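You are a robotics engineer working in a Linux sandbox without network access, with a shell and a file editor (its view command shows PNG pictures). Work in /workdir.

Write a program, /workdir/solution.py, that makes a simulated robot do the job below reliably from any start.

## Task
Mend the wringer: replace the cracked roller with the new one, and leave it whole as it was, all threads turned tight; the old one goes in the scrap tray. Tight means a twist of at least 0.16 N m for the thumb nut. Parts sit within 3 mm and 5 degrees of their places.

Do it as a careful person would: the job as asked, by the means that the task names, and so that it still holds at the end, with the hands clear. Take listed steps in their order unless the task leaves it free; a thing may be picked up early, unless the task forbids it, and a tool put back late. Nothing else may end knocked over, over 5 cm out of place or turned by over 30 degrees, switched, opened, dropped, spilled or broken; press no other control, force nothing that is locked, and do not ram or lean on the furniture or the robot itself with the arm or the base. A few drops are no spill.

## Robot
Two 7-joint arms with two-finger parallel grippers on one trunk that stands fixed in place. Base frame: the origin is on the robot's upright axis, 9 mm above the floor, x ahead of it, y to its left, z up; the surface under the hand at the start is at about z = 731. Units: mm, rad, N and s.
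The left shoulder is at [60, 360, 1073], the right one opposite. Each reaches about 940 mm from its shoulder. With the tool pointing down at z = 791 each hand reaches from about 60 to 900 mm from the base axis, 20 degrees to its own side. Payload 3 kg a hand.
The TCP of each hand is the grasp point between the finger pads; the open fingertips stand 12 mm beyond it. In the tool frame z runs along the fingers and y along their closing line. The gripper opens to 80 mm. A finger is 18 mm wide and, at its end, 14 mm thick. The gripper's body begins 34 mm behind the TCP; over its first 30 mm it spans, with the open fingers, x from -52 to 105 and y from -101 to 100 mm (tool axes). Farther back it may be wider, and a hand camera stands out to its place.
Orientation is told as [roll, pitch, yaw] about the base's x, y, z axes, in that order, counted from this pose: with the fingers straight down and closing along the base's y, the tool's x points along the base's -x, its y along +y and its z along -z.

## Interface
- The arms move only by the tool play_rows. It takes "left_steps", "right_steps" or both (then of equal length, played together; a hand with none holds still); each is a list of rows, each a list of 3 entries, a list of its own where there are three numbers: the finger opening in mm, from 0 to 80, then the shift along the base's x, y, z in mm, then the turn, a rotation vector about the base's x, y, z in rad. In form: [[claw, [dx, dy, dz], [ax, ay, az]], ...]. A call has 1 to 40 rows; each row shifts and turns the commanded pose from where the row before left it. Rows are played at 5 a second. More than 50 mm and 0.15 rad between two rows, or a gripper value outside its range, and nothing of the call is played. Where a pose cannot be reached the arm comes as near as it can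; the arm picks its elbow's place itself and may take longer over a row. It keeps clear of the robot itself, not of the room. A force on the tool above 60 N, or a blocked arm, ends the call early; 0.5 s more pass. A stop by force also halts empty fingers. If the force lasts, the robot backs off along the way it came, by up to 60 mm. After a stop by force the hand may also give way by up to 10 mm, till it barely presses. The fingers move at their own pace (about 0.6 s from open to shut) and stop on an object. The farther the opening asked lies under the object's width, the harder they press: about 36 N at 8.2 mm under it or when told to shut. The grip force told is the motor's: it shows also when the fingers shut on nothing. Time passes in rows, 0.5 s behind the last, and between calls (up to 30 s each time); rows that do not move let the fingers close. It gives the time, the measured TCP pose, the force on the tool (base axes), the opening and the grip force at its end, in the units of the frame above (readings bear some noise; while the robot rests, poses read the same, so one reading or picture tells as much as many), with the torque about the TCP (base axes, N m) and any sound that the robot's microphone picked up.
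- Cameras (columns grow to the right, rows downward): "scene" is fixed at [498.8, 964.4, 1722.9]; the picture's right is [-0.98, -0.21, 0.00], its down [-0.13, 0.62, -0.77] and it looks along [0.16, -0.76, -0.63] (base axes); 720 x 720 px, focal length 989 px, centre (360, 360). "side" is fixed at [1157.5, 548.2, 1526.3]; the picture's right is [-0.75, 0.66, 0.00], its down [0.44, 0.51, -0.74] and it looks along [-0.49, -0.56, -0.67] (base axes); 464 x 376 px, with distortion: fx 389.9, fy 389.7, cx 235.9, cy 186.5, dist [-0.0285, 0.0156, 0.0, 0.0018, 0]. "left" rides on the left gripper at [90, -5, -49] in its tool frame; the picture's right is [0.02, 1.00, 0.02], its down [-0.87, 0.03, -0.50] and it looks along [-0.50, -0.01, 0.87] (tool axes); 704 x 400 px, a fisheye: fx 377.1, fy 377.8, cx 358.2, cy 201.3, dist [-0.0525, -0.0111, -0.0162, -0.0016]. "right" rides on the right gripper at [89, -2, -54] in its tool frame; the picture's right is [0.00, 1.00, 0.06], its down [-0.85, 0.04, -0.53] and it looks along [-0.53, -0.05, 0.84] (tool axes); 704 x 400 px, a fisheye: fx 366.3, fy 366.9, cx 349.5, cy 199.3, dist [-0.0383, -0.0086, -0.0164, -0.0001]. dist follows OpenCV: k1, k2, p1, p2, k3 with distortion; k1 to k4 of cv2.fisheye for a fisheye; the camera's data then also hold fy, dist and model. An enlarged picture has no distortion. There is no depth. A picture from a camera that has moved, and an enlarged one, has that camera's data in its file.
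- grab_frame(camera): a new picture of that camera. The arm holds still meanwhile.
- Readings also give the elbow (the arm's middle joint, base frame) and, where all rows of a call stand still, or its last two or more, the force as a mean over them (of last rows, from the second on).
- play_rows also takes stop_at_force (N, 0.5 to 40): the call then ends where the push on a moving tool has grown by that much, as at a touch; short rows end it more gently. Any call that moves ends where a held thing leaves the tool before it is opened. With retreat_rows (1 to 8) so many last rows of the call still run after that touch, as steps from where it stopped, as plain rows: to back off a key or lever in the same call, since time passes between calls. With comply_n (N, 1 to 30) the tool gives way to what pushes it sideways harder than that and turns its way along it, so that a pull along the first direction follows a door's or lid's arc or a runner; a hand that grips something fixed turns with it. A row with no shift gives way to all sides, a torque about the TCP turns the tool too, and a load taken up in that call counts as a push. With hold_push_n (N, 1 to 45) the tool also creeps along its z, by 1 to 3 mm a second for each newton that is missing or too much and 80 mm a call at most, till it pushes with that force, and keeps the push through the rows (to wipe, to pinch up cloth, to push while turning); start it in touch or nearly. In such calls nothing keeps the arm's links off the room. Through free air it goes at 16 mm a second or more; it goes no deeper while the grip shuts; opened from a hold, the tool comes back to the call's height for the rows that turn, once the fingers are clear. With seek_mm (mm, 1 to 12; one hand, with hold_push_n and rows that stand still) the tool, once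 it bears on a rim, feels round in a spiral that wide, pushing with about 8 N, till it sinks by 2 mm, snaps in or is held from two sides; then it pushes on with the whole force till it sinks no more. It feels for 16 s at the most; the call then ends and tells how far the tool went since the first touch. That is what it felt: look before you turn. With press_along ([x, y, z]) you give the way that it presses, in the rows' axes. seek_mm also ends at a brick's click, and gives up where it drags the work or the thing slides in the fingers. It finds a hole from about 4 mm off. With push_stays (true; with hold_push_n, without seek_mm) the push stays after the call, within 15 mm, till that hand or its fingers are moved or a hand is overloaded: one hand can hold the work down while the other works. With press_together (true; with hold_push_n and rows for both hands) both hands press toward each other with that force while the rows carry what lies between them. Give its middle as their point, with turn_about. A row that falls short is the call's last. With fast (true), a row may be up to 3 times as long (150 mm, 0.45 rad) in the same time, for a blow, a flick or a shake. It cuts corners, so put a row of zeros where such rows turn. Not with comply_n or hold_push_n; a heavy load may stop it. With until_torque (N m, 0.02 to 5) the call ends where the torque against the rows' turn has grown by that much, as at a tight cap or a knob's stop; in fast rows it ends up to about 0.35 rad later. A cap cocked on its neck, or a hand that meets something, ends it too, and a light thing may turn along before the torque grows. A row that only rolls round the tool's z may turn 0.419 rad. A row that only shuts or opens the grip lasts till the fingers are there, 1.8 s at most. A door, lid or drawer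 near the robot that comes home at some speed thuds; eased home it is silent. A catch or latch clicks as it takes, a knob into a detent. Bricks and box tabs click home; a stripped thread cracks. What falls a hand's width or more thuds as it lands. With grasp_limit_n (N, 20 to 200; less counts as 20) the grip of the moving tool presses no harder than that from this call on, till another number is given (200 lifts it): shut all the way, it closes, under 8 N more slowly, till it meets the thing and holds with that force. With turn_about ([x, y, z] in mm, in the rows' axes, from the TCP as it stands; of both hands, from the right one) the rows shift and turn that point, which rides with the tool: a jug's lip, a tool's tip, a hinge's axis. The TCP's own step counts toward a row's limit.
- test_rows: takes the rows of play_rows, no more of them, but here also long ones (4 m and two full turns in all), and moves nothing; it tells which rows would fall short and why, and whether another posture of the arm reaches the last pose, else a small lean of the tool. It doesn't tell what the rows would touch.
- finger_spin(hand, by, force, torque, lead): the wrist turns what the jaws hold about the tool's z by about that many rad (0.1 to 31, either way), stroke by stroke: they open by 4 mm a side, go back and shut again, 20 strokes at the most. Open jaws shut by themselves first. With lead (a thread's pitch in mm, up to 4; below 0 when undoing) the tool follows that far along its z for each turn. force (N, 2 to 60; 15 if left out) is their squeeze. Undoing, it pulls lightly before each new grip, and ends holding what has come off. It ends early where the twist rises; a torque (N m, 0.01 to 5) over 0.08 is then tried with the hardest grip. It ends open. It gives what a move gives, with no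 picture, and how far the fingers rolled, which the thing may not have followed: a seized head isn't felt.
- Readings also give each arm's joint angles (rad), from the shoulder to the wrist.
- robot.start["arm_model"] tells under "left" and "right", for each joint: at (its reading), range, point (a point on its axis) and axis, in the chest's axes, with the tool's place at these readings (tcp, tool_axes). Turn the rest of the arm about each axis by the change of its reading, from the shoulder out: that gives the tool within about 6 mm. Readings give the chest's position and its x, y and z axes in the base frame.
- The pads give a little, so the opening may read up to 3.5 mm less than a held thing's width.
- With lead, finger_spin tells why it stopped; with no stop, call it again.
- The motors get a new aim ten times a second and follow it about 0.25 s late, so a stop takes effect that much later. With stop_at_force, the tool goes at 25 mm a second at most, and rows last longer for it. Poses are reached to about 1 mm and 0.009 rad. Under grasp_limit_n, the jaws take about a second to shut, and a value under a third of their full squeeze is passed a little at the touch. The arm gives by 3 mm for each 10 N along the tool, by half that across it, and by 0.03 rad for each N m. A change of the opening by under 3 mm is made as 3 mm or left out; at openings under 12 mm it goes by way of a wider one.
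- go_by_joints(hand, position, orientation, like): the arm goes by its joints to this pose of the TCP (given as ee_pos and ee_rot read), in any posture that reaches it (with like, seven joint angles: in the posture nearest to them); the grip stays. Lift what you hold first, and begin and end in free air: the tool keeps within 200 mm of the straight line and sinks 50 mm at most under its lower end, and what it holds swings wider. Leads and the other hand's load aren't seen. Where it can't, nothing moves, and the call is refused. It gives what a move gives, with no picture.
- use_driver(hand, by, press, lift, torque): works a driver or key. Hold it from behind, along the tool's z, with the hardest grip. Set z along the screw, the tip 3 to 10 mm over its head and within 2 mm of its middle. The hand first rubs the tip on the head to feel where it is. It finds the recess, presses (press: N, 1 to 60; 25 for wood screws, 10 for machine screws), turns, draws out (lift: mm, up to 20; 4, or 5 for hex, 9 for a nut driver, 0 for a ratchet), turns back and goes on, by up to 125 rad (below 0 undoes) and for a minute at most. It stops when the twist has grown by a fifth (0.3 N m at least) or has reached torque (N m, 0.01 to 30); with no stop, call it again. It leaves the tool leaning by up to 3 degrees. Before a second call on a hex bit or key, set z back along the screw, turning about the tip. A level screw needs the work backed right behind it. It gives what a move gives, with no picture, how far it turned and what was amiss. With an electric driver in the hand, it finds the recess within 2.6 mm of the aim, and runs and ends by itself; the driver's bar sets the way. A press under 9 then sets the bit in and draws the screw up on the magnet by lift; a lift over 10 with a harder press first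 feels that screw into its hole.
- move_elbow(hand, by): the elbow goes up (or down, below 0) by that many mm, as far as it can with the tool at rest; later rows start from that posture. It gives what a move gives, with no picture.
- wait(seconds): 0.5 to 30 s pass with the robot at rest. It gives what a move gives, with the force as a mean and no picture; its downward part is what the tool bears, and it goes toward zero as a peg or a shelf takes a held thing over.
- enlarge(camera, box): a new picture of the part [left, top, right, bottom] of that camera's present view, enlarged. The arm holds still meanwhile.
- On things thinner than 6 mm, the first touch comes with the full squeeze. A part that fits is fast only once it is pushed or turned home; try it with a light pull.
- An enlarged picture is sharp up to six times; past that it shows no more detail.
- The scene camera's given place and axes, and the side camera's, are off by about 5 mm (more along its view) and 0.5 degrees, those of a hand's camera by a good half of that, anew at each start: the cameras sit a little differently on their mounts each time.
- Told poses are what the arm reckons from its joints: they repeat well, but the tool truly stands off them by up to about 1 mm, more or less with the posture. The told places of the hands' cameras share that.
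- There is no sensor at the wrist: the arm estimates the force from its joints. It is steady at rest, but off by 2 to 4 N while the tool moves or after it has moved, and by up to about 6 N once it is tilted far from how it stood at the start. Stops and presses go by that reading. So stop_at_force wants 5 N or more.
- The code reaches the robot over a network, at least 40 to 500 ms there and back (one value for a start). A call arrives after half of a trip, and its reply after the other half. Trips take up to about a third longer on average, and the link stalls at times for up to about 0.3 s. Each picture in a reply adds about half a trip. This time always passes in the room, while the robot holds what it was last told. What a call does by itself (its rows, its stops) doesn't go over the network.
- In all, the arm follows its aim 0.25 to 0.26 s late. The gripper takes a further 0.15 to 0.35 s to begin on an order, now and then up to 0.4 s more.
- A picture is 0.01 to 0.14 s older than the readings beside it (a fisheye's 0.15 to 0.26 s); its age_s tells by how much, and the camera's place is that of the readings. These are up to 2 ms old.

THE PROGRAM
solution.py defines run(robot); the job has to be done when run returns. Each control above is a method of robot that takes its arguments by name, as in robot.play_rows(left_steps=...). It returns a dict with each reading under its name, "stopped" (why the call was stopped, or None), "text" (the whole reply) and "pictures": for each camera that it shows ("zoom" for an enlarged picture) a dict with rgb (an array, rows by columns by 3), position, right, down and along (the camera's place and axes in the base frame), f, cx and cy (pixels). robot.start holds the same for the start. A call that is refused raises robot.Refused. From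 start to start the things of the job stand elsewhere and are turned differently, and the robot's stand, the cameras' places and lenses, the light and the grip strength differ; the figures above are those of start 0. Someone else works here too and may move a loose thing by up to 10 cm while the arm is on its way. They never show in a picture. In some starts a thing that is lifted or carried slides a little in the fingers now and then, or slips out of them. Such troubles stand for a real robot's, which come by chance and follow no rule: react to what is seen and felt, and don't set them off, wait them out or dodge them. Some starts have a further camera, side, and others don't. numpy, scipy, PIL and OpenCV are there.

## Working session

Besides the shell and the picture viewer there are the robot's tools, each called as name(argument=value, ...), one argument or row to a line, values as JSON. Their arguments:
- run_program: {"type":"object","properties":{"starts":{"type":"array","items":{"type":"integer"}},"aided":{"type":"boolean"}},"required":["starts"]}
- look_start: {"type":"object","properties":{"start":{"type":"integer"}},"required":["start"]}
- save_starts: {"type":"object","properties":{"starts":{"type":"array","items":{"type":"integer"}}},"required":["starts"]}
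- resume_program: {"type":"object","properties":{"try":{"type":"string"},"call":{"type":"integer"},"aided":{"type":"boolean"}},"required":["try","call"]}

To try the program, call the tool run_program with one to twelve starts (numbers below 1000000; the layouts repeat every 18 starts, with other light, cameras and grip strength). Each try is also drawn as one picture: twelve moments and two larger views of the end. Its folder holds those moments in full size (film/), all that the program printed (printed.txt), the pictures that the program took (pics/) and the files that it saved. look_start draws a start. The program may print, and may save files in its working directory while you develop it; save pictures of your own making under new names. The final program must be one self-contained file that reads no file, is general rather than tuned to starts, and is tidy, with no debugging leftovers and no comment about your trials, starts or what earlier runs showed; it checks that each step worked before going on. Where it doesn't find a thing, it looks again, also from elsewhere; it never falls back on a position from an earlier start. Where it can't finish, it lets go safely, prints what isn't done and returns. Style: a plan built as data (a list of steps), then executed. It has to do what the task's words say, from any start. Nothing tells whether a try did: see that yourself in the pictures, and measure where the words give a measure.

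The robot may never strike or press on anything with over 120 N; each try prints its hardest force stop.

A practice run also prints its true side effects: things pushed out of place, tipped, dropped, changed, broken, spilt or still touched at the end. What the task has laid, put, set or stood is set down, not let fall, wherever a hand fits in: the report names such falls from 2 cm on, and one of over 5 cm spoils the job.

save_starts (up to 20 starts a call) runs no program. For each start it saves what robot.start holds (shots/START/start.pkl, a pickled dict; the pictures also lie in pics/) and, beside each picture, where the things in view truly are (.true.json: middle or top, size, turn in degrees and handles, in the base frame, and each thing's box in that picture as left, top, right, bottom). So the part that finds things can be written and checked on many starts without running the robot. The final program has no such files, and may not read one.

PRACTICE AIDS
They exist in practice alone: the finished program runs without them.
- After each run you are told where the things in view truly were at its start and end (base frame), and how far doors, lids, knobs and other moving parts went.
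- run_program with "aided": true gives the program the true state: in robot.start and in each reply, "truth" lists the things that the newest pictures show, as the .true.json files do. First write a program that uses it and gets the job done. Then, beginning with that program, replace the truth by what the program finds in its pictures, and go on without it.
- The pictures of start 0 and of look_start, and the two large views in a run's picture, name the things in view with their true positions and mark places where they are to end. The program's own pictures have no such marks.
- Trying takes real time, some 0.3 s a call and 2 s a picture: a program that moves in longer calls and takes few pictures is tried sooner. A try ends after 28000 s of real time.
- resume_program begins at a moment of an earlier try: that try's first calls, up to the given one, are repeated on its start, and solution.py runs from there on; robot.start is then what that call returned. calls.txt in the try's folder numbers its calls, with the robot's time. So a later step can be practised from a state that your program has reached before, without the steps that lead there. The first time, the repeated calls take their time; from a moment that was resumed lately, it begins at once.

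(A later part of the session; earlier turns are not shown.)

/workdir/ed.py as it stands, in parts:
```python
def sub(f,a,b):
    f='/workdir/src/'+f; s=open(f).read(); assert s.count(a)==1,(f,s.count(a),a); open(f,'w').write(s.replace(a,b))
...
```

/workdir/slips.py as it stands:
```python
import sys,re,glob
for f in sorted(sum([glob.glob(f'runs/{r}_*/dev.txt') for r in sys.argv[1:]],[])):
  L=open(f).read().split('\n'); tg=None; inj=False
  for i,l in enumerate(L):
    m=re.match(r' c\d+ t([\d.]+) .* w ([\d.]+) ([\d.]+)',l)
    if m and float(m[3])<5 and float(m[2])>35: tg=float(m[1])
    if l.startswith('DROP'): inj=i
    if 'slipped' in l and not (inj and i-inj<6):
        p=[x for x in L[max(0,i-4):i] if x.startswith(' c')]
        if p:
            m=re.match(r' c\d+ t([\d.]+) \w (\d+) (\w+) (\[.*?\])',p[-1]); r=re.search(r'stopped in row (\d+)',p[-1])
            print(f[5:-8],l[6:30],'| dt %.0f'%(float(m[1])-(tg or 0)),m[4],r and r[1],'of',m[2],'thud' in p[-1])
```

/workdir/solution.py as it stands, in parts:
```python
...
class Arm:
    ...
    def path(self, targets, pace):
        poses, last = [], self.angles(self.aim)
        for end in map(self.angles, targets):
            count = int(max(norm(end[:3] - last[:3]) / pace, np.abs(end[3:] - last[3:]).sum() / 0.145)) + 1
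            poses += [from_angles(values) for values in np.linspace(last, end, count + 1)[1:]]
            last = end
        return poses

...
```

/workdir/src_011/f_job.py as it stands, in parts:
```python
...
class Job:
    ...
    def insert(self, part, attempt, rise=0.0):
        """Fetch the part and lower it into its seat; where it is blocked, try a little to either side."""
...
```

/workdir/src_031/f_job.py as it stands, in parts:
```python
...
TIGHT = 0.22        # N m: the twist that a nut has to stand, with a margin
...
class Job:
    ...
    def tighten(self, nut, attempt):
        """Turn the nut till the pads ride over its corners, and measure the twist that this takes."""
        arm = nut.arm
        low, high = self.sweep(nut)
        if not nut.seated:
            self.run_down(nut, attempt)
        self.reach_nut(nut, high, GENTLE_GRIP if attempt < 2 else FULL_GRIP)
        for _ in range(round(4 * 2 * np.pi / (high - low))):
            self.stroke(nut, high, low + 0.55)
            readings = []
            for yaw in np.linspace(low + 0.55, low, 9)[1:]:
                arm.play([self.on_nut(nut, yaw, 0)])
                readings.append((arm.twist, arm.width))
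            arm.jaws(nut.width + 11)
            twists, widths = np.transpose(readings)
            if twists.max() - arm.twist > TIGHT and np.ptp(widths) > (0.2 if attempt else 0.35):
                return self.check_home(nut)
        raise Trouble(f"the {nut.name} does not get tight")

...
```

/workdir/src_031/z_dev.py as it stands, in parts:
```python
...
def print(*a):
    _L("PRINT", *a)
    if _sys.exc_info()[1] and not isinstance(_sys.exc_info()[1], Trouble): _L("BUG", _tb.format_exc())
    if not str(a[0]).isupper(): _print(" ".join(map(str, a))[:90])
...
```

run_program(
  starts=[125,126,127,128,129,130,131,132,133,134,135,136],
)

```text
start 125: the program ran to its end; ended at 922 s after 418 calls; force stops 0; side effects: none; picture: runs/031_start125/film.png
truly, at the start (base frame, mm): new roller middle [711.0, 298.0, 761.0], turned -95.0 degrees; bearing block middle [770.0, 141.0, 874.0], turned -85.0 degrees; bearing block middle [790.0, -85.0, 874.0], turned -85.0 degrees; pressure bar middle [780.0, 28.0, 904.0], turned -85.0 degrees; thumb nut middle [767.0, 171.0, 917.0], turned -85.0 degrees; thumb nut middle [793.0, -115.0, 917.0], turned -85.0 degrees; cracked roller middle [780.0, 28.0, 846.0], turned -85.0 degrees; scrap tray top [661.0, -263.0, 741.0], turned -72.0 degrees
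truly, at the end (base frame, mm): new roller middle [779.0, 28.0, 846.0], turned -85.0 degrees; bearing block middle [770.0, 142.0, 874.0], turned -85.0 degrees; bearing block middle [791.0, -85.0, 874.0], turned -84.0 degrees; pressure bar middle [780.0, 29.0, 903.0], turned -85.0 degrees; thumb nut middle [767.0, 171.0, 917.0], turned 21.0 degrees; thumb nut middle [793.0, -115.0, 917.0], turned -9.0 degrees; cracked roller middle [661.0, -266.0, 760.0], turned -72.0 degrees; scrap tray top [661.0, -263.0, 741.0], turned -72.0 degrees
truly, parts that move: wringer crank turns from 0 (shut) to 360 (open) degrees: -0 at the start, -0 to -0 on the way, -0 at the end
The wringer is mended.

start 126: the program ran to its end; ended at 1176 s after 508 calls; force stops 0; side effects: none; picture: runs/031_start126/film.png
truly, at the start (base frame, mm): new roller middle [792.0, 205.0, 749.0], turned -101.0 degrees; bearing block middle [792.0, -29.0, 867.0], turned -96.0 degrees; bearing block middle [769.0, -252.0, 867.0], turned -96.0 degrees; pressure bar middle [780.0, -141.0, 897.0], turned -96.0 degrees; thumb nut middle [795.0, 1.0, 910.0], turned -96.0 degrees; thumb nut middle [766.0, -282.0, 910.0], turned -96.0 degrees; cracked roller middle [780.0, -141.0, 839.0], turned -96.0 degrees; scrap tray top [601.0, -423.0, 735.0], turned -106.0 degrees
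truly, at the end (base frame, mm): new roller middle [781.0, -141.0, 839.0], turned -96.0 degrees; bearing block middle [791.0, -29.0, 867.0], turned -96.0 degrees; bearing block middle [768.0, -253.0, 867.0], turned -96.0 degrees; pressure bar middle [780.0, -141.0, 896.0], turned -96.0 degrees; thumb nut middle [795.0, 1.0, 910.0], turned -116.0 degrees; thumb nut middle [766.0, -282.0, 910.0], turned 171.0 degrees; cracked roller middle [588.0, -421.0, 754.0], turned -106.0 degrees; scrap tray top [601.0, -423.0, 735.0], turned -106.0 degrees; scrap tray middle [601.0, -423.0, 745.0], turned -106.0 degrees
truly, parts that move: wringer crank turns from 0 (shut) to 360 (open) degrees: -0 at the start, -0 to -0 on the way, -0 at the end
The wringer is mended.

start 127: the program ran to its end; ended at 872 s after 391 calls; force stops 0; side effects: none; picture: runs/031_start127/film.png
truly, at the start (base frame, mm): new roller middle [650.0, 145.0, 764.0], turned -121.0 degrees; bearing block middle [777.0, 71.0, 888.0], turned -90.0 degrees; bearing block middle [775.0, -165.0, 888.0], turned -90.0 degrees; pressure bar middle [776.0, -47.0, 919.0], turned -90.0 degrees; thumb nut middle [778.0, 103.0, 934.0], turned -90.0 degrees; thumb nut middle [775.0, -197.0, 934.0], turned -90.0 degrees; cracked roller middle [776.0, -47.0, 859.0], turned -90.0 degrees; scrap tray top [629.0, -317.0, 749.0], turned -95.0 degrees
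truly, at the end (base frame, mm): new roller middle [777.0, -47.0, 858.0], turned -90.0 degrees; bearing block middle [777.0, 72.0, 888.0], turned -90.0 degrees; bearing block middle [775.0, -166.0, 888.0], turned -90.0 degrees; pressure bar middle [777.0, -48.0, 919.0], turned -91.0 degrees; thumb nut middle [778.0, 103.0, 934.0], turned -52.0 degrees; thumb nut middle [775.0, -197.0, 934.0], turned -150.0 degrees; cracked roller middle [630.0, -324.0, 768.0], turned -95.0 degrees; scrap tray top [630.0, -317.0, 749.0], turned -95.0 degrees; scrap tray middle [630.0, -317.0, 759.0], turned -95.0 degrees
truly, parts that move: wringer crank turns from 0 (shut) to 360 (open) degrees: -0 at the start, -0 to -0 on the way, -0 at the end
The wringer is mended.

start 128: the program ran to its end; ended at 919 s after 439 calls; force stops 0; side effects: none; picture: runs/031_start128/film.png
truly, at the start (base frame, mm): new roller middle [663.0, 266.0, 749.0], turned -59.0 degrees; bearing block middle [787.0, 26.0, 865.0], turned -91.0 degrees; bearing block middle [783.0, -197.0, 865.0], turned -91.0 degrees; pressure bar middle [785.0, -86.0, 894.0], turned -91.0 degrees; thumb nut middle [788.0, 55.0, 908.0], turned -91.0 degrees; thumb nut middle [782.0, -227.0, 908.0], turned -91.0 degrees; cracked roller middle [785.0, -86.0, 837.0], turned -91.0 degrees; scrap tray top [636.0, -361.0, 734.0], turned -99.0 degrees
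truly, at the end (base frame, mm): new roller middle [786.0, -85.0, 837.0], turned -91.0 degrees; bearing block middle [788.0, 26.0, 865.0], turned -91.0 degrees; bearing block middle [783.0, -197.0, 865.0], turned -91.0 degrees; pressure bar middle [785.0, -86.0, 894.0], turned -91.0 degrees; thumb nut middle [788.0, 55.0, 908.0], turned -174.0 degrees; thumb nut middle [782.0, -227.0, 908.0], turned -103.0 degrees; cracked roller middle [641.0, -363.0, 752.0], turned -98.0 degrees; scrap tray top [636.0, -361.0, 734.0], turned -99.0 degrees; scrap tray middle [636.0, -361.0, 744.0], turned -99.0 degrees
truly, parts that move: wringer crank turns from 0 (shut) to 360 (open) degrees: -0 at the start, -0 to -0 on the way, -0 at the end
The wringer is mended.

start 129: the program ran to its end; ended at 1003 s after 436 calls; force stops 0; side effects: none; picture: runs/031_start129/film.png
truly, at the start (base frame, mm): new roller middle [699.0, 173.0, 752.0], turned -89.0 degrees; bearing block middle [780.0, 44.0, 870.0], turned -90.0 degrees; bearing block middle [780.0, -181.0, 870.0], turned -90.0 degrees; pressure bar middle [780.0, -68.0, 900.0], turned -90.0 degrees; thumb nut middle [780.0, 74.0, 914.0], turned -90.0 degrees; thumb nut middle [780.0, -211.0, 914.0], turned -90.0 degrees; cracked roller middle [780.0, -68.0, 842.0], turned -90.0 degrees; scrap tray top [626.0, -374.0, 738.0], turned -80.0 degrees; roller cradle middle [637.0, 149.0, 740.0], turned -102.0 degrees; scrap tray middle [626.0, -374.0, 748.0], turned -80.0 degrees; wringer crank middle [780.0, -86.0, 808.0], turned to -0.0 degrees (shut 0.0, open 360.0)
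truly, at the end (base frame, mm): new roller middle [780.0, -69.0, 842.0], turned -90.0 degrees; bearing block middle [780.0, 44.0, 870.0], turned -90.0 degrees; bearing block middle [780.0, -181.0, 870.0], turned -90.0 degrees; pressure bar middle [781.0, -69.0, 900.0], turned -90.0 degrees; thumb nut middle [780.0, 74.0, 914.0], turned -79.0 degrees; thumb nut middle [780.0, -211.0, 914.0], turned -131.0 degrees; cracked roller middle [634.0, -374.0, 757.0], turned -80.0 degrees; scrap tray top [626.0, -374.0, 738.0], turned -80.0 degrees; scrap tray middle [626.0, -374.0, 748.0], turned -80.0 degrees
truly, parts that move: wringer crank turns from 0 (shut) to 360 (open) degrees: -0 at the start, -0 to -0 on the way, -0 at the end
install left block: the fingers did not close on the left block
The wringer is mended.

start 130: the program ran to its end; ended at 788 s after 386 calls; force stops 0; side effects: none; picture: runs/031_start130/film.png
truly, at the start (base frame, mm): new roller middle [696.0, 132.0, 768.0], turned -86.0 degrees; bearing block middle [775.0, 50.0, 891.0], turned -90.0 degrees; bearing block middle [773.0, -185.0, 891.0], turned -90.0 degrees; pressure bar middle [774.0, -68.0, 922.0], turned -90.0 degrees; thumb nut middle [775.0, 81.0, 936.0], turned -90.0 degrees; thumb nut middle [773.0, -217.0, 936.0], turned -90.0 degrees; cracked roller middle [774.0, -68.0, 862.0], turned -90.0 degrees; scrap tray top [627.0, -331.0, 752.0], turned -85.0 degrees; scrap tray middle [627.0, -331.0, 763.0], turned -85.0 degrees
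truly, at the end (base frame, mm): new roller middle [774.0, -68.0, 861.0], turned -91.0 degrees; bearing block middle [775.0, 51.0, 891.0], turned -91.0 degrees; bearing block middle [773.0, -186.0, 891.0], turned -90.0 degrees; pressure bar middle [774.0, -68.0, 922.0], turned -91.0 degrees; thumb nut middle [775.0, 81.0, 936.0], turned -68.0 degrees; thumb nut middle [773.0, -217.0, 936.0], turned -117.0 degrees; cracked roller middle [630.0, -335.0, 772.0], turned -85.0 degrees; scrap tray top [627.0, -331.0, 752.0], turned -85.0 degrees; scrap tray middle [627.0, -331.0, 763.0], turned -85.0 degrees
truly, parts that move: wringer crank turns from 0 (shut) to 360 (open) degrees: -0 at the start, -0 to -0 on the way, -0 at the end
The wringer is mended.

start 131: the program ran to its end; ended at 905 s after 415 calls; force stops 0; side effects: none; picture: runs/031_start131/film.png
truly, at the start (base frame, mm): new roller middle [675.0, 173.0, 758.0], turned -108.0 degrees; bearing block middle [770.0, 44.0, 870.0], turned -90.0 degrees; bearing block middle [770.0, -181.0, 870.0], turned -90.0 degrees; pressure bar middle [770.0, -69.0, 900.0], turned -90.0 degrees; thumb nut middle [770.0, 74.0, 913.0], turned -90.0 degrees; thumb nut middle [770.0, -211.0, 913.0], turned -90.0 degrees; cracked roller middle [770.0, -69.0, 842.0], turned -90.0 degrees; scrap tray top [631.0, -365.0, 738.0], turned -104.0 degrees
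truly, at the end (base frame, mm): new roller middle [771.0, -69.0, 842.0], turned -90.0 degrees; bearing block middle [770.0, 44.0, 870.0], turned -90.0 degrees; bearing block middle [771.0, -182.0, 870.0], turned -90.0 degrees; pressure bar middle [770.0, -69.0, 899.0], turned -90.0 degrees; thumb nut middle [770.0, 74.0, 913.0], turned 162.0 degrees; thumb nut middle [770.0, -211.0, 913.0], turned 177.0 degrees; cracked roller middle [630.0, -368.0, 757.0], turned -103.0 degrees; scrap tray top [632.0, -365.0, 738.0], turned -104.0 degrees; scrap tray middle [632.0, -365.0, 748.0], turned -104.0 degrees
truly, parts that move: wringer crank turns from 0 (shut) to 360 (open) degrees: -0 at the start, -0 to -0 on the way, -0 at the end
The wringer is mended.

start 132: the program ran to its end; ended at 824 s after 412 calls; force stops 0; side effects: none; picture: runs/031_start132/film.png
truly, at the start (base frame, mm): new roller middle [620.0, 297.0, 765.0], turned -100.0 degrees; bearing block middle [784.0, 83.0, 876.0], turned -95.0 degrees; bearing block middle [765.0, -138.0, 876.0], turned -95.0 degrees; pressure bar middle [774.0, -28.0, 905.0], turned -95.0 degrees; thumb nut middle [786.0, 113.0, 918.0], turned -95.0 degrees; thumb nut middle [762.0, -168.0, 918.0], turned -95.0 degrees; cracked roller middle [774.0, -28.0, 848.0], turned -95.0 degrees; scrap tray top [582.0, -293.0, 744.0], turned -98.0 degrees; scrap tray middle [582.0, -293.0, 755.0], turned -98.0 degrees; wringer crank middle [773.0, -45.0, 814.0], turned to -0.0 degrees (shut 0.0, open 360.0)
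truly, at the end (base frame, mm): new roller middle [775.0, -27.0, 848.0], turned -95.0 degrees; bearing block middle [784.0, 84.0, 875.0], turned -95.0 degrees; bearing block middle [764.0, -139.0, 875.0], turned -95.0 degrees; pressure bar middle [774.0, -27.0, 904.0], turned -95.0 degrees; thumb nut middle [786.0, 113.0, 918.0], turned -61.0 degrees; thumb nut middle [762.0, -168.0, 918.0], turned -94.0 degrees; cracked roller middle [584.0, -296.0, 762.0], turned -98.0 degrees; scrap tray top [582.0, -293.0, 745.0], turned -98.0 degrees; scrap tray middle [582.0, -293.0, 755.0], turned -98.0 degrees; roller cradle middle [621.0, 297.0, 747.0], turned -100.0 degrees
truly, parts that move: wringer crank turns from 0 (shut) to 360 (open) degrees: -0 at the start, -0 to -0 on the way, -0 at the end
The wringer is mended.

start 133: the program ran to its end; ended at 868 s after 419 calls; force stops 0; side effects: none; picture: runs/031_start133/film.png
truly, at the start (base frame, mm): new roller middle [635.0, 213.0, 757.0], turned -118.0 degrees; bearing block middle [767.0, 132.0, 876.0], turned -86.0 degrees; bearing block middle [783.0, -105.0, 876.0], turned -86.0 degrees; pressure bar middle [775.0, 13.0, 907.0], turned -86.0 degrees; thumb nut middle [765.0, 163.0, 921.0], turned -86.0 degrees; thumb nut middle [785.0, -137.0, 921.0], turned -86.0 degrees; cracked roller middle [775.0, 13.0, 846.0], turned -86.0 degrees; scrap tray top [650.0, -269.0, 736.0], turned -99.0 degrees; roller cradle middle [634.0, 213.0, 738.0], turned -118.0 degrees
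truly, at the end (base frame, mm): new roller middle [775.0, 13.0, 846.0], turned -86.0 degrees; bearing block middle [767.0, 133.0, 876.0], turned -86.0 degrees; bearing block middle [784.0, -106.0, 876.0], turned -86.0 degrees; pressure bar middle [776.0, 13.0, 907.0], turned -86.0 degrees; thumb nut middle [765.0, 163.0, 921.0], turned -149.0 degrees; thumb nut middle [785.0, -137.0, 921.0], turned 174.0 degrees; cracked roller middle [650.0, -273.0, 756.0], turned -99.0 degrees; scrap tray top [650.0, -269.0, 736.0], turned -99.0 degrees
truly, parts that move: wringer crank turns from 0 (shut) to 360 (open) degrees: -0 at the start, -0 to -0 on the way, -0 at the end
The wringer is mended.

start 134: the program ran to its end; ended at 905 s after 453 calls; force stops 0; side effects: none; picture: runs/031_start134/film.png
truly, at the start (base frame, mm): new roller middle [664.0, 202.0, 760.0], turned -93.0 degrees; bearing block middle [793.0, -29.0, 877.0], turned -96.0 degrees; bearing block middle [767.0, -263.0, 877.0], turned -96.0 degrees; pressure bar middle [780.0, -146.0, 908.0], turned -96.0 degrees; thumb nut middle [797.0, 2.0, 922.0], turned -96.0 degrees; thumb nut middle [764.0, -295.0, 922.0], turned -96.0 degrees; cracked roller middle [780.0, -146.0, 848.0], turned -96.0 degrees; scrap tray top [617.0, -420.0, 738.0], turned -100.0 degrees; roller cradle middle [664.0, 202.0, 741.0], turned -93.0 degrees
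truly, at the end (base frame, mm): new roller middle [780.0, -147.0, 848.0], turned -96.0 degrees; bearing block middle [793.0, -30.0, 877.0], turned -96.0 degrees; bearing block middle [767.0, -264.0, 877.0], turned -96.0 degrees; pressure bar middle [781.0, -146.0, 908.0], turned -96.0 degrees; thumb nut middle [797.0, 2.0, 922.0], turned 161.0 degrees; thumb nut middle [764.0, -295.0, 922.0], turned -105.0 degrees; cracked roller middle [602.0, -419.0, 758.0], turned -101.0 degrees; scrap tray top [617.0, -419.0, 738.0], turned -100.0 degrees; scrap tray middle [617.0, -419.0, 749.0], turned -100.0 degrees
truly, parts that move: wringer crank turns from 0 (shut) to 360 (open) degrees: -0 at the start, -0 to -0 on the way, -0 at the end
The wringer is mended.

start 135: the program ran to its end; ended at 1260 s after 710 calls; force stops 0; side effects: none; picture: runs/031_start135/film.png
truly, at the start (base frame, mm): new roller middle [726.0, 217.0, 751.0], turned -84.0 degrees; bearing block middle [770.0, -43.0, 874.0], turned -97.0 degrees; bearing block middle [742.0, -277.0, 874.0], turned -97.0 degrees; pressure bar middle [756.0, -160.0, 905.0], turned -97.0 degrees; thumb nut middle [774.0, -12.0, 920.0], turned -97.0 degrees; thumb nut middle [738.0, -309.0, 920.0], turned -97.0 degrees; cracked roller middle [756.0, -160.0, 845.0], turned -97.0 degrees; scrap tray top [595.0, -419.0, 735.0], turned -79.0 degrees; scrap tray middle [595.0, -419.0, 746.0], turned -79.0 degrees; wringer crank middle [754.0, -178.0, 809.0], turned to -0.0 degrees (shut 0.0, open 360.0); roller cradle middle [783.0, 239.0, 738.0], turned -68.0 degrees
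truly, at the end (base frame, mm): new roller middle [756.0, -160.0, 845.0], turned -97.0 degrees; bearing block middle [770.0, -43.0, 874.0], turned -97.0 degrees; bearing block middle [742.0, -278.0, 874.0], turned -97.0 degrees; pressure bar middle [756.0, -161.0, 905.0], turned -97.0 degrees; thumb nut middle [774.0, -12.0, 920.0], turned -110.0 degrees; thumb nut middle [738.0, -309.0, 920.0], turned -174.0 degrees; cracked roller middle [599.0, -422.0, 755.0], turned -79.0 degrees; scrap tray top [596.0, -418.0, 735.0], turned -79.0 degrees; scrap tray middle [596.0, -418.0, 746.0], turned -79.0 degrees
truly, parts that move: wringer crank turns from 0 (shut) to 360 (open) degrees: -0 at the start, -0 to -0 on the way, -0 at the end
tighten left nut: the left nut does not get tight
tighten right nut: the right nut does not get tight
The wringer is mended.

start 136: the program ran to its end; ended at 929 s after 432 calls; force stops 0; side effects: none; picture: runs/031_start136/film.png
truly, at the start (base frame, mm): new roller middle [622.0, 312.0, 752.0], turned -88.0 degrees; bearing block middle [763.0, 165.0, 871.0], turned -83.0 degrees; bearing block middle [790.0, -60.0, 871.0], turned -83.0 degrees; pressure bar middle [776.0, 52.0, 901.0], turned -83.0 degrees; thumb nut middle [760.0, 195.0, 915.0], turned -83.0 degrees; thumb nut middle [793.0, -90.0, 915.0], turned -83.0 degrees; cracked roller middle [776.0, 52.0, 843.0], turned -83.0 degrees; scrap tray top [656.0, -242.0, 738.0], turned -88.0 degrees; roller cradle middle [581.0, 285.0, 740.0], turned -88.0 degrees
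truly, at the end (base frame, mm): new roller middle [777.0, 53.0, 843.0], turned -83.0 degrees; bearing block middle [763.0, 165.0, 871.0], turned -83.0 degrees; bearing block middle [790.0, -61.0, 871.0], turned -83.0 degrees; pressure bar middle [776.0, 53.0, 901.0], turned -83.0 degrees; thumb nut middle [760.0, 195.0, 915.0], turned -59.0 degrees; thumb nut middle [793.0, -90.0, 915.0], turned -50.0 degrees; cracked roller middle [657.0, -245.0, 756.0], turned -89.0 degrees; scrap tray top [656.0, -242.0, 738.0], turned -88.0 degrees; roller cradle middle [581.0, 285.0, 740.0], turned -88.0 degrees
truly, parts that move: wringer crank turns from 0 (shut) to 360 (open) degrees: -0 at the start, -0 to -0 on the way, -0 at the end
The wringer is mended.
```

```bash
cd /workdir; grep -l BUG runs/031_*/dev.txt; cat t9.py; python t9.py 031 | cut -c1-200 | head -40; python slips.py 031 | head; grep -B7 -A1 'PRINT install left' runs/031_start129/dev.txt | cut -c1-170
```

```text
import glob,re,sys,numpy as np
for f in sorted(sum([glob.glob(f'runs/{r}_*/dev.txt') for r in sys.argv[1:]],[])):
    g=[]; out=[]
    for l in open(f):
        m=re.match(r' c\d+ t[\d.]+ \w \d+ (\w+) .* Tz (\S+) w (\S+) (\S+)',l)
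        if m and m[1]=='tighten': g.append(list(map(float,m.groups()[1:])))
        elif m and g:
            g=np.array(g); out.append('%.2f/%.1f/%.1f@%.0f'%(g[:,0].max()-float(m[2]),np.ptp(g[:,1]),np.ptp(g[:,2]),g[:,2].mean())); g=[]
        if l.startswith('STEP tighten'): out.append('|')
    if out: print(f[5:-8],*out)
031_start125 | 0.87/0.4/3.4@36 | 0.75/0.4/2.2@37
031_start126 | 0.56/0.7/4.1@34 | 0.59/0.7/4.1@35
031_start127 | 0.73/0.5/3.9@38 | 0.70/0.8/4.8@36
031_start128 | 0.64/0.3/0.8@44 0.80/0.7/0.8@44 | 0.84/0.7/0.6@44
031_start129 | 0.47/0.6/2.9@35 | 0.46/0.6/2.8@34
031_start130 | 0.45/0.5/3.0@43 | 0.59/0.5/0.8@44
031_start131 | 0.42/0.4/0.8@39 | 0.45/0.4/0.8@39
031_start132 | 0.71/0.7/3.3@34 | 0.54/0.7/3.1@33
031_start133 | 0.66/0.6/2.9@42 | 0.54/0.6/1.0@43
031_start134 | 0.46/0.0/0.5@32 1.01/0.5/3.4@31 | 0.86/0.5/3.4@31
031_start135 | 0.81/0.3/4.0@39 0.93/0.3/8.7@39 0.98/0.3/8.5@39 0.93/0.3/8.9@39 1.19/0.3/9.5@39 0.94/0.3/8.6@39 0.96/0.3/9.3@39 0.92/0.3/4.1@39 1.10/0.3/9.0@39 1.08/0.3/4.5@39 1.13/0.3/8.6@39 0.93/0.3/
031_start136 | 0.45/0.6/0.8@38 | 0.41/0.6/0.5@38
STEP install left block call 216 t 497.5
CHOOSE_GRASP left block left [ 0.    0.   11.01  0.24 -0.    3.13] True
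 c217 t501.5 l 16 move [795.4, 254.1, 832.3] [0.002, -0.15, -1.58] F [0.8, -0.4, 0.4] Tz 0.19 w 70.1 0.0 J [-0.   0.9  0.2  1.3 -0.   0.9 -1.5]
FIT 33 fit_lying left block q=0.69 d=[-0.11  0.62  0.  ] [0.   0.   0.46] at [794.37 254.39 771.45]  0.4s
 c220 t505.1 l 1 move [795.0, 254.2, 808.5] [0.002, -0.15, -1.571] F [0.5, -0.4, -0.8] Tz -0.13 w 41.9 0.2 J [-0.   0.9  0.2  1.3 -0.   0.9 -1.5]
 c221 t507.4 l 7 feel [794.5, 254.3, 782.6] [0.002, -0.15, -1.571] F [0.8, 0.6, -0.3] Tz 0.15 w 41.9 0.0 J [-0.   1.   0.2  1.3 -0.   0.8 -1.5]
 c222 t508.9 l 2 jaws [794.5, 254.3, 782.8] [0.002, -0.15, -1.571] F [0.8, 0.6, -0.3] Tz 0.15 w 0.0 43.3 J [-0.   1.   0.2  1.3 -0.   0.8 -1.5]
PRINT install left block: the fingers did not close on the left block
 c223 t510.5 l 2 jaws [794.5, 254.3, 782.8] [0.002, -0.15, -1.571] F [0.8, 0.6, -0.3] Tz 0.15 w 13.9 0.0 J [-0.   1.   0.2  1.3 -0.   0.8 -1.5]
```

View /workdir/runs/031_start135/film.png

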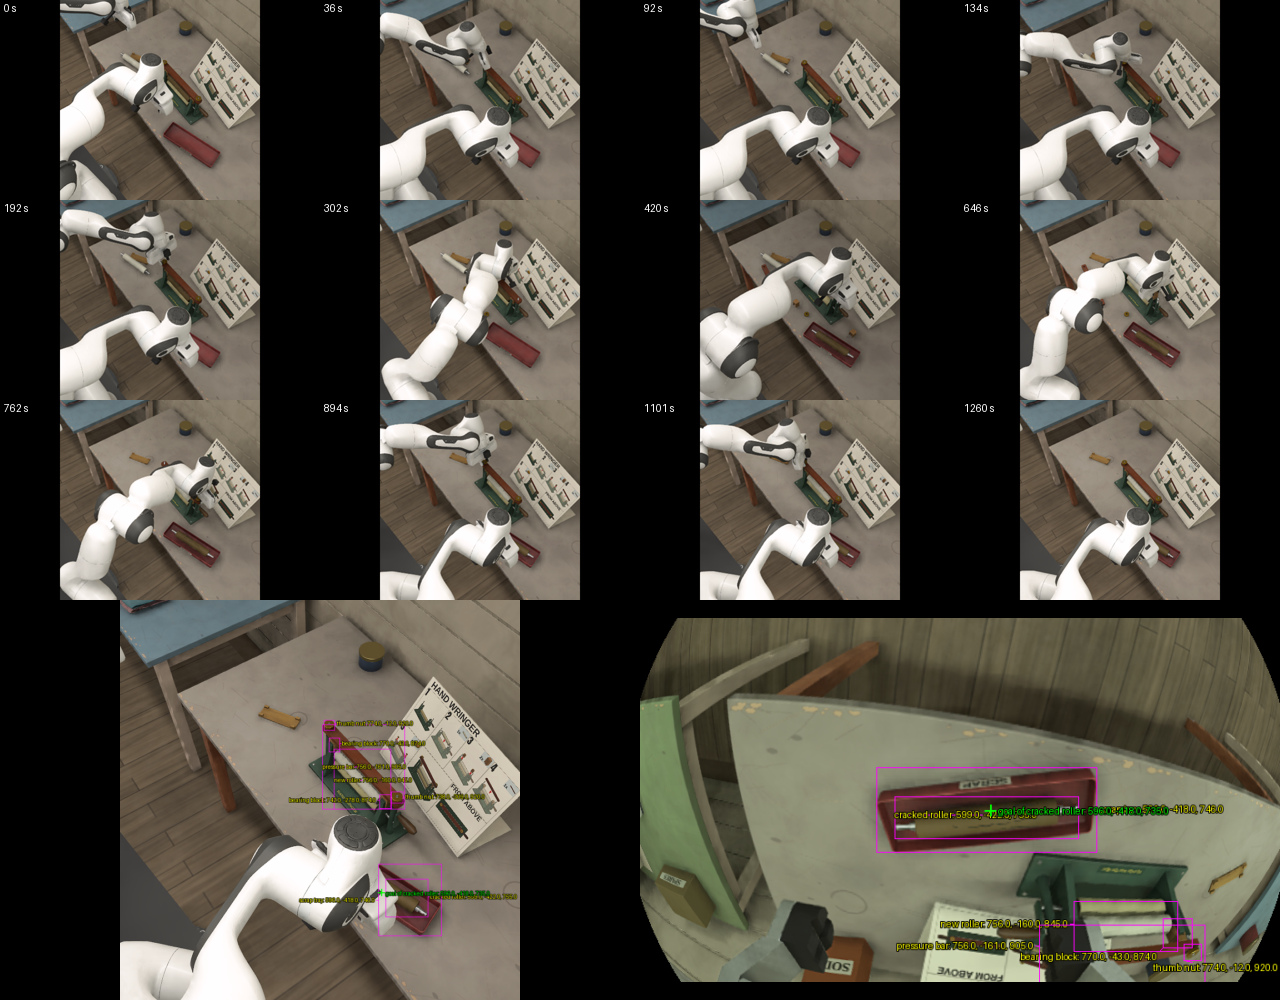

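```bash
cd /workdir && python t9.py 012 014 015 016 017 018 022 023 025 026 031 | python -c "
import sys,re,collections
c=collections.Counter()
for l in sys.stdin:
    n,*nuts=l.strip().split('|')
    for t in nuts:
        s=t.split()
        if len(s)>1: print(n,len(s),*[re.sub(r'/[\d.]+@','@',x) for x in s[:4]],'...',s[-1])
        elif s: c[s[0].split('/')[1]]+=1
print(sorted(c.items()))"; grep -A22 'PRINT install left' runs/031_start129/dev.txt | grep -E 'FIT|CHOOSE' | sort -t= -k2 -r | head -3 | cut -c1-150
```

```text
012_start0  2 0.35/0.0@24 0.37/0.6@25 ... 0.37/0.6/2.4@25
012_start16  2 0.00/0.0@25 0.49/0.4@27 ... 0.49/0.4/2.1@27
012_start16  2 0.04/0.0@26 0.44/0.8@25 ... 0.44/0.8/2.2@25
012_start7  2 0.24/0.0@24 0.33/0.5@27 ... 0.33/0.5/3.7@27
015_start15  9 0.02/0.0@29 0.00/0.0@28 0.09/0.0@28 0.51/0.3@28 ... 0.96/0.6/2.8@50
015_start15  5 0.11/0.0@29 0.23/0.0@28 0.49/0.3@31 0.62/0.3@31 ... 0.98/0.6/0.6@51
017_start110  2 0.86/0.0@38 0.75/0.7@38 ... 0.75/0.7/0.9@38
025_start114  13 0.26/0.3@37 0.19/0.3@35 0.29/0.3@35 0.47/0.3@35 ... 0.64/0.7/0.3@63
025_start114  13 0.35/0.3@37 0.41/0.3@38 0.24/0.3@37 0.42/0.3@38 ... 0.80/0.7/1.0@63
031_start128  2 0.64/0.3@44 0.80/0.7@44 ... 0.80/0.7/0.8@44
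031_start134  2 0.46/0.0@32 1.01/0.5@31 ... 1.01/0.5/3.4@31
031_start135  13 0.81/0.3@39 0.93/0.3@39 0.98/0.3@39 0.93/0.3@39 ... 1.01/0.3/8.4@39
031_start135  7 1.02/0.3@41 0.78/0.3@40 0.96/0.3@41 0.83/0.3@39 ... 0.84/0.3/3.8@40
[('0.4', 9), ('0.5', 14), ('0.6', 22), ('0.7', 14), ('0.8', 8)]
FIT 47 fit_lying left block q=0.83 d=[ 0.   -1.07 -1.44] [ 0.11  0.   -0.  ] at [715.77 234.33 747.03]  0.5s
FIT 37 fit_lying left block q=0.51 d=[ 0.    3.53 -4.32] [-6.11  0.    0.  ] at [717.34 235.2  747.03]  0.5s
FIT 41 fit_lying left block q=0.35 d=[ 3.46  0.   -4.9 ] [-0.    6.09  0.  ] at [716.76 235.27 747.03]  0.6s
```

```bash
cd /workdir && diff -rq src src_031; cat > /tmp/e7.py <<'EOF'
import sys; sys.path.insert(0,'/workdir')
from ed import *
sub('f_job.py','''        for _ in range(round(4 * 2 * np.pi / (high - low))):
''','''        ripple = 0.0
        for _ in range(round(4 * 2 * np.pi / (high - low))):
''')
sub('f_job.py','''            if twists.max() - arm.twist > TIGHT and np.ptp(widths) > (0.2 if attempt else 0.35):
                return''','''            if twists.max() - arm.twist > TIGHT:
                ripple += np.ptp(widths)
            if ripple > 0.35:
                return''')
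EOF
python /tmp/e7.py && python build.py && awk 'length>120{print FILENAME": "FNR}' solution.py; python -m pyflakes solution.py 2>&1 | head; grep -nEi 'truth|pickle|open\(|debug|trial|earlier run|start [0-9]|TODO' solution.py; python - <<'EOF'
import ast,re,collections
s=open('/workdir/solution.py').read(); t=ast.parse(s)
names=set()
for n in ast.walk(t):
    if isinstance(n,(ast.FunctionDef,ast.ClassDef)): names.add(n.name)
    if isinstance(n,ast.Name) and isinstance(n.ctx,ast.Store): names.add(n.id)
    if isinstance(n,ast.Attribute) and isinstance(n.ctx,ast.Store): names.add(n.attr)
used=collections.Counter()
for n in ast.walk(t):
    if isinstance(n,ast.Name) and isinstance(n.ctx,ast.Load): used[n.id]+=1
    if isinstance(n,ast.Attribute) and isinstance(n.ctx,ast.Load): used[n.attr]+=1
print('unused:',sorted(n for n in names if not used[n]))
print([m.start() for m in re.finditer(r'\n{4,}',s)], [s[:m.start()].count('\n') for m in re.finditer(r'[^\n]\n\n(def |class |# ---)',s)])
EOF
```

```text
1696 lines
python3.13: No module named pyflakes
unused: ['_', 'run']
[] [26]
```

```bash
cd /workdir && cp -r src src_032 && cp solution.py final_032.py && md5sum solution.py
```

```text
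3b99d7c06e5528dcd3355b48453131c6  solution.py
```

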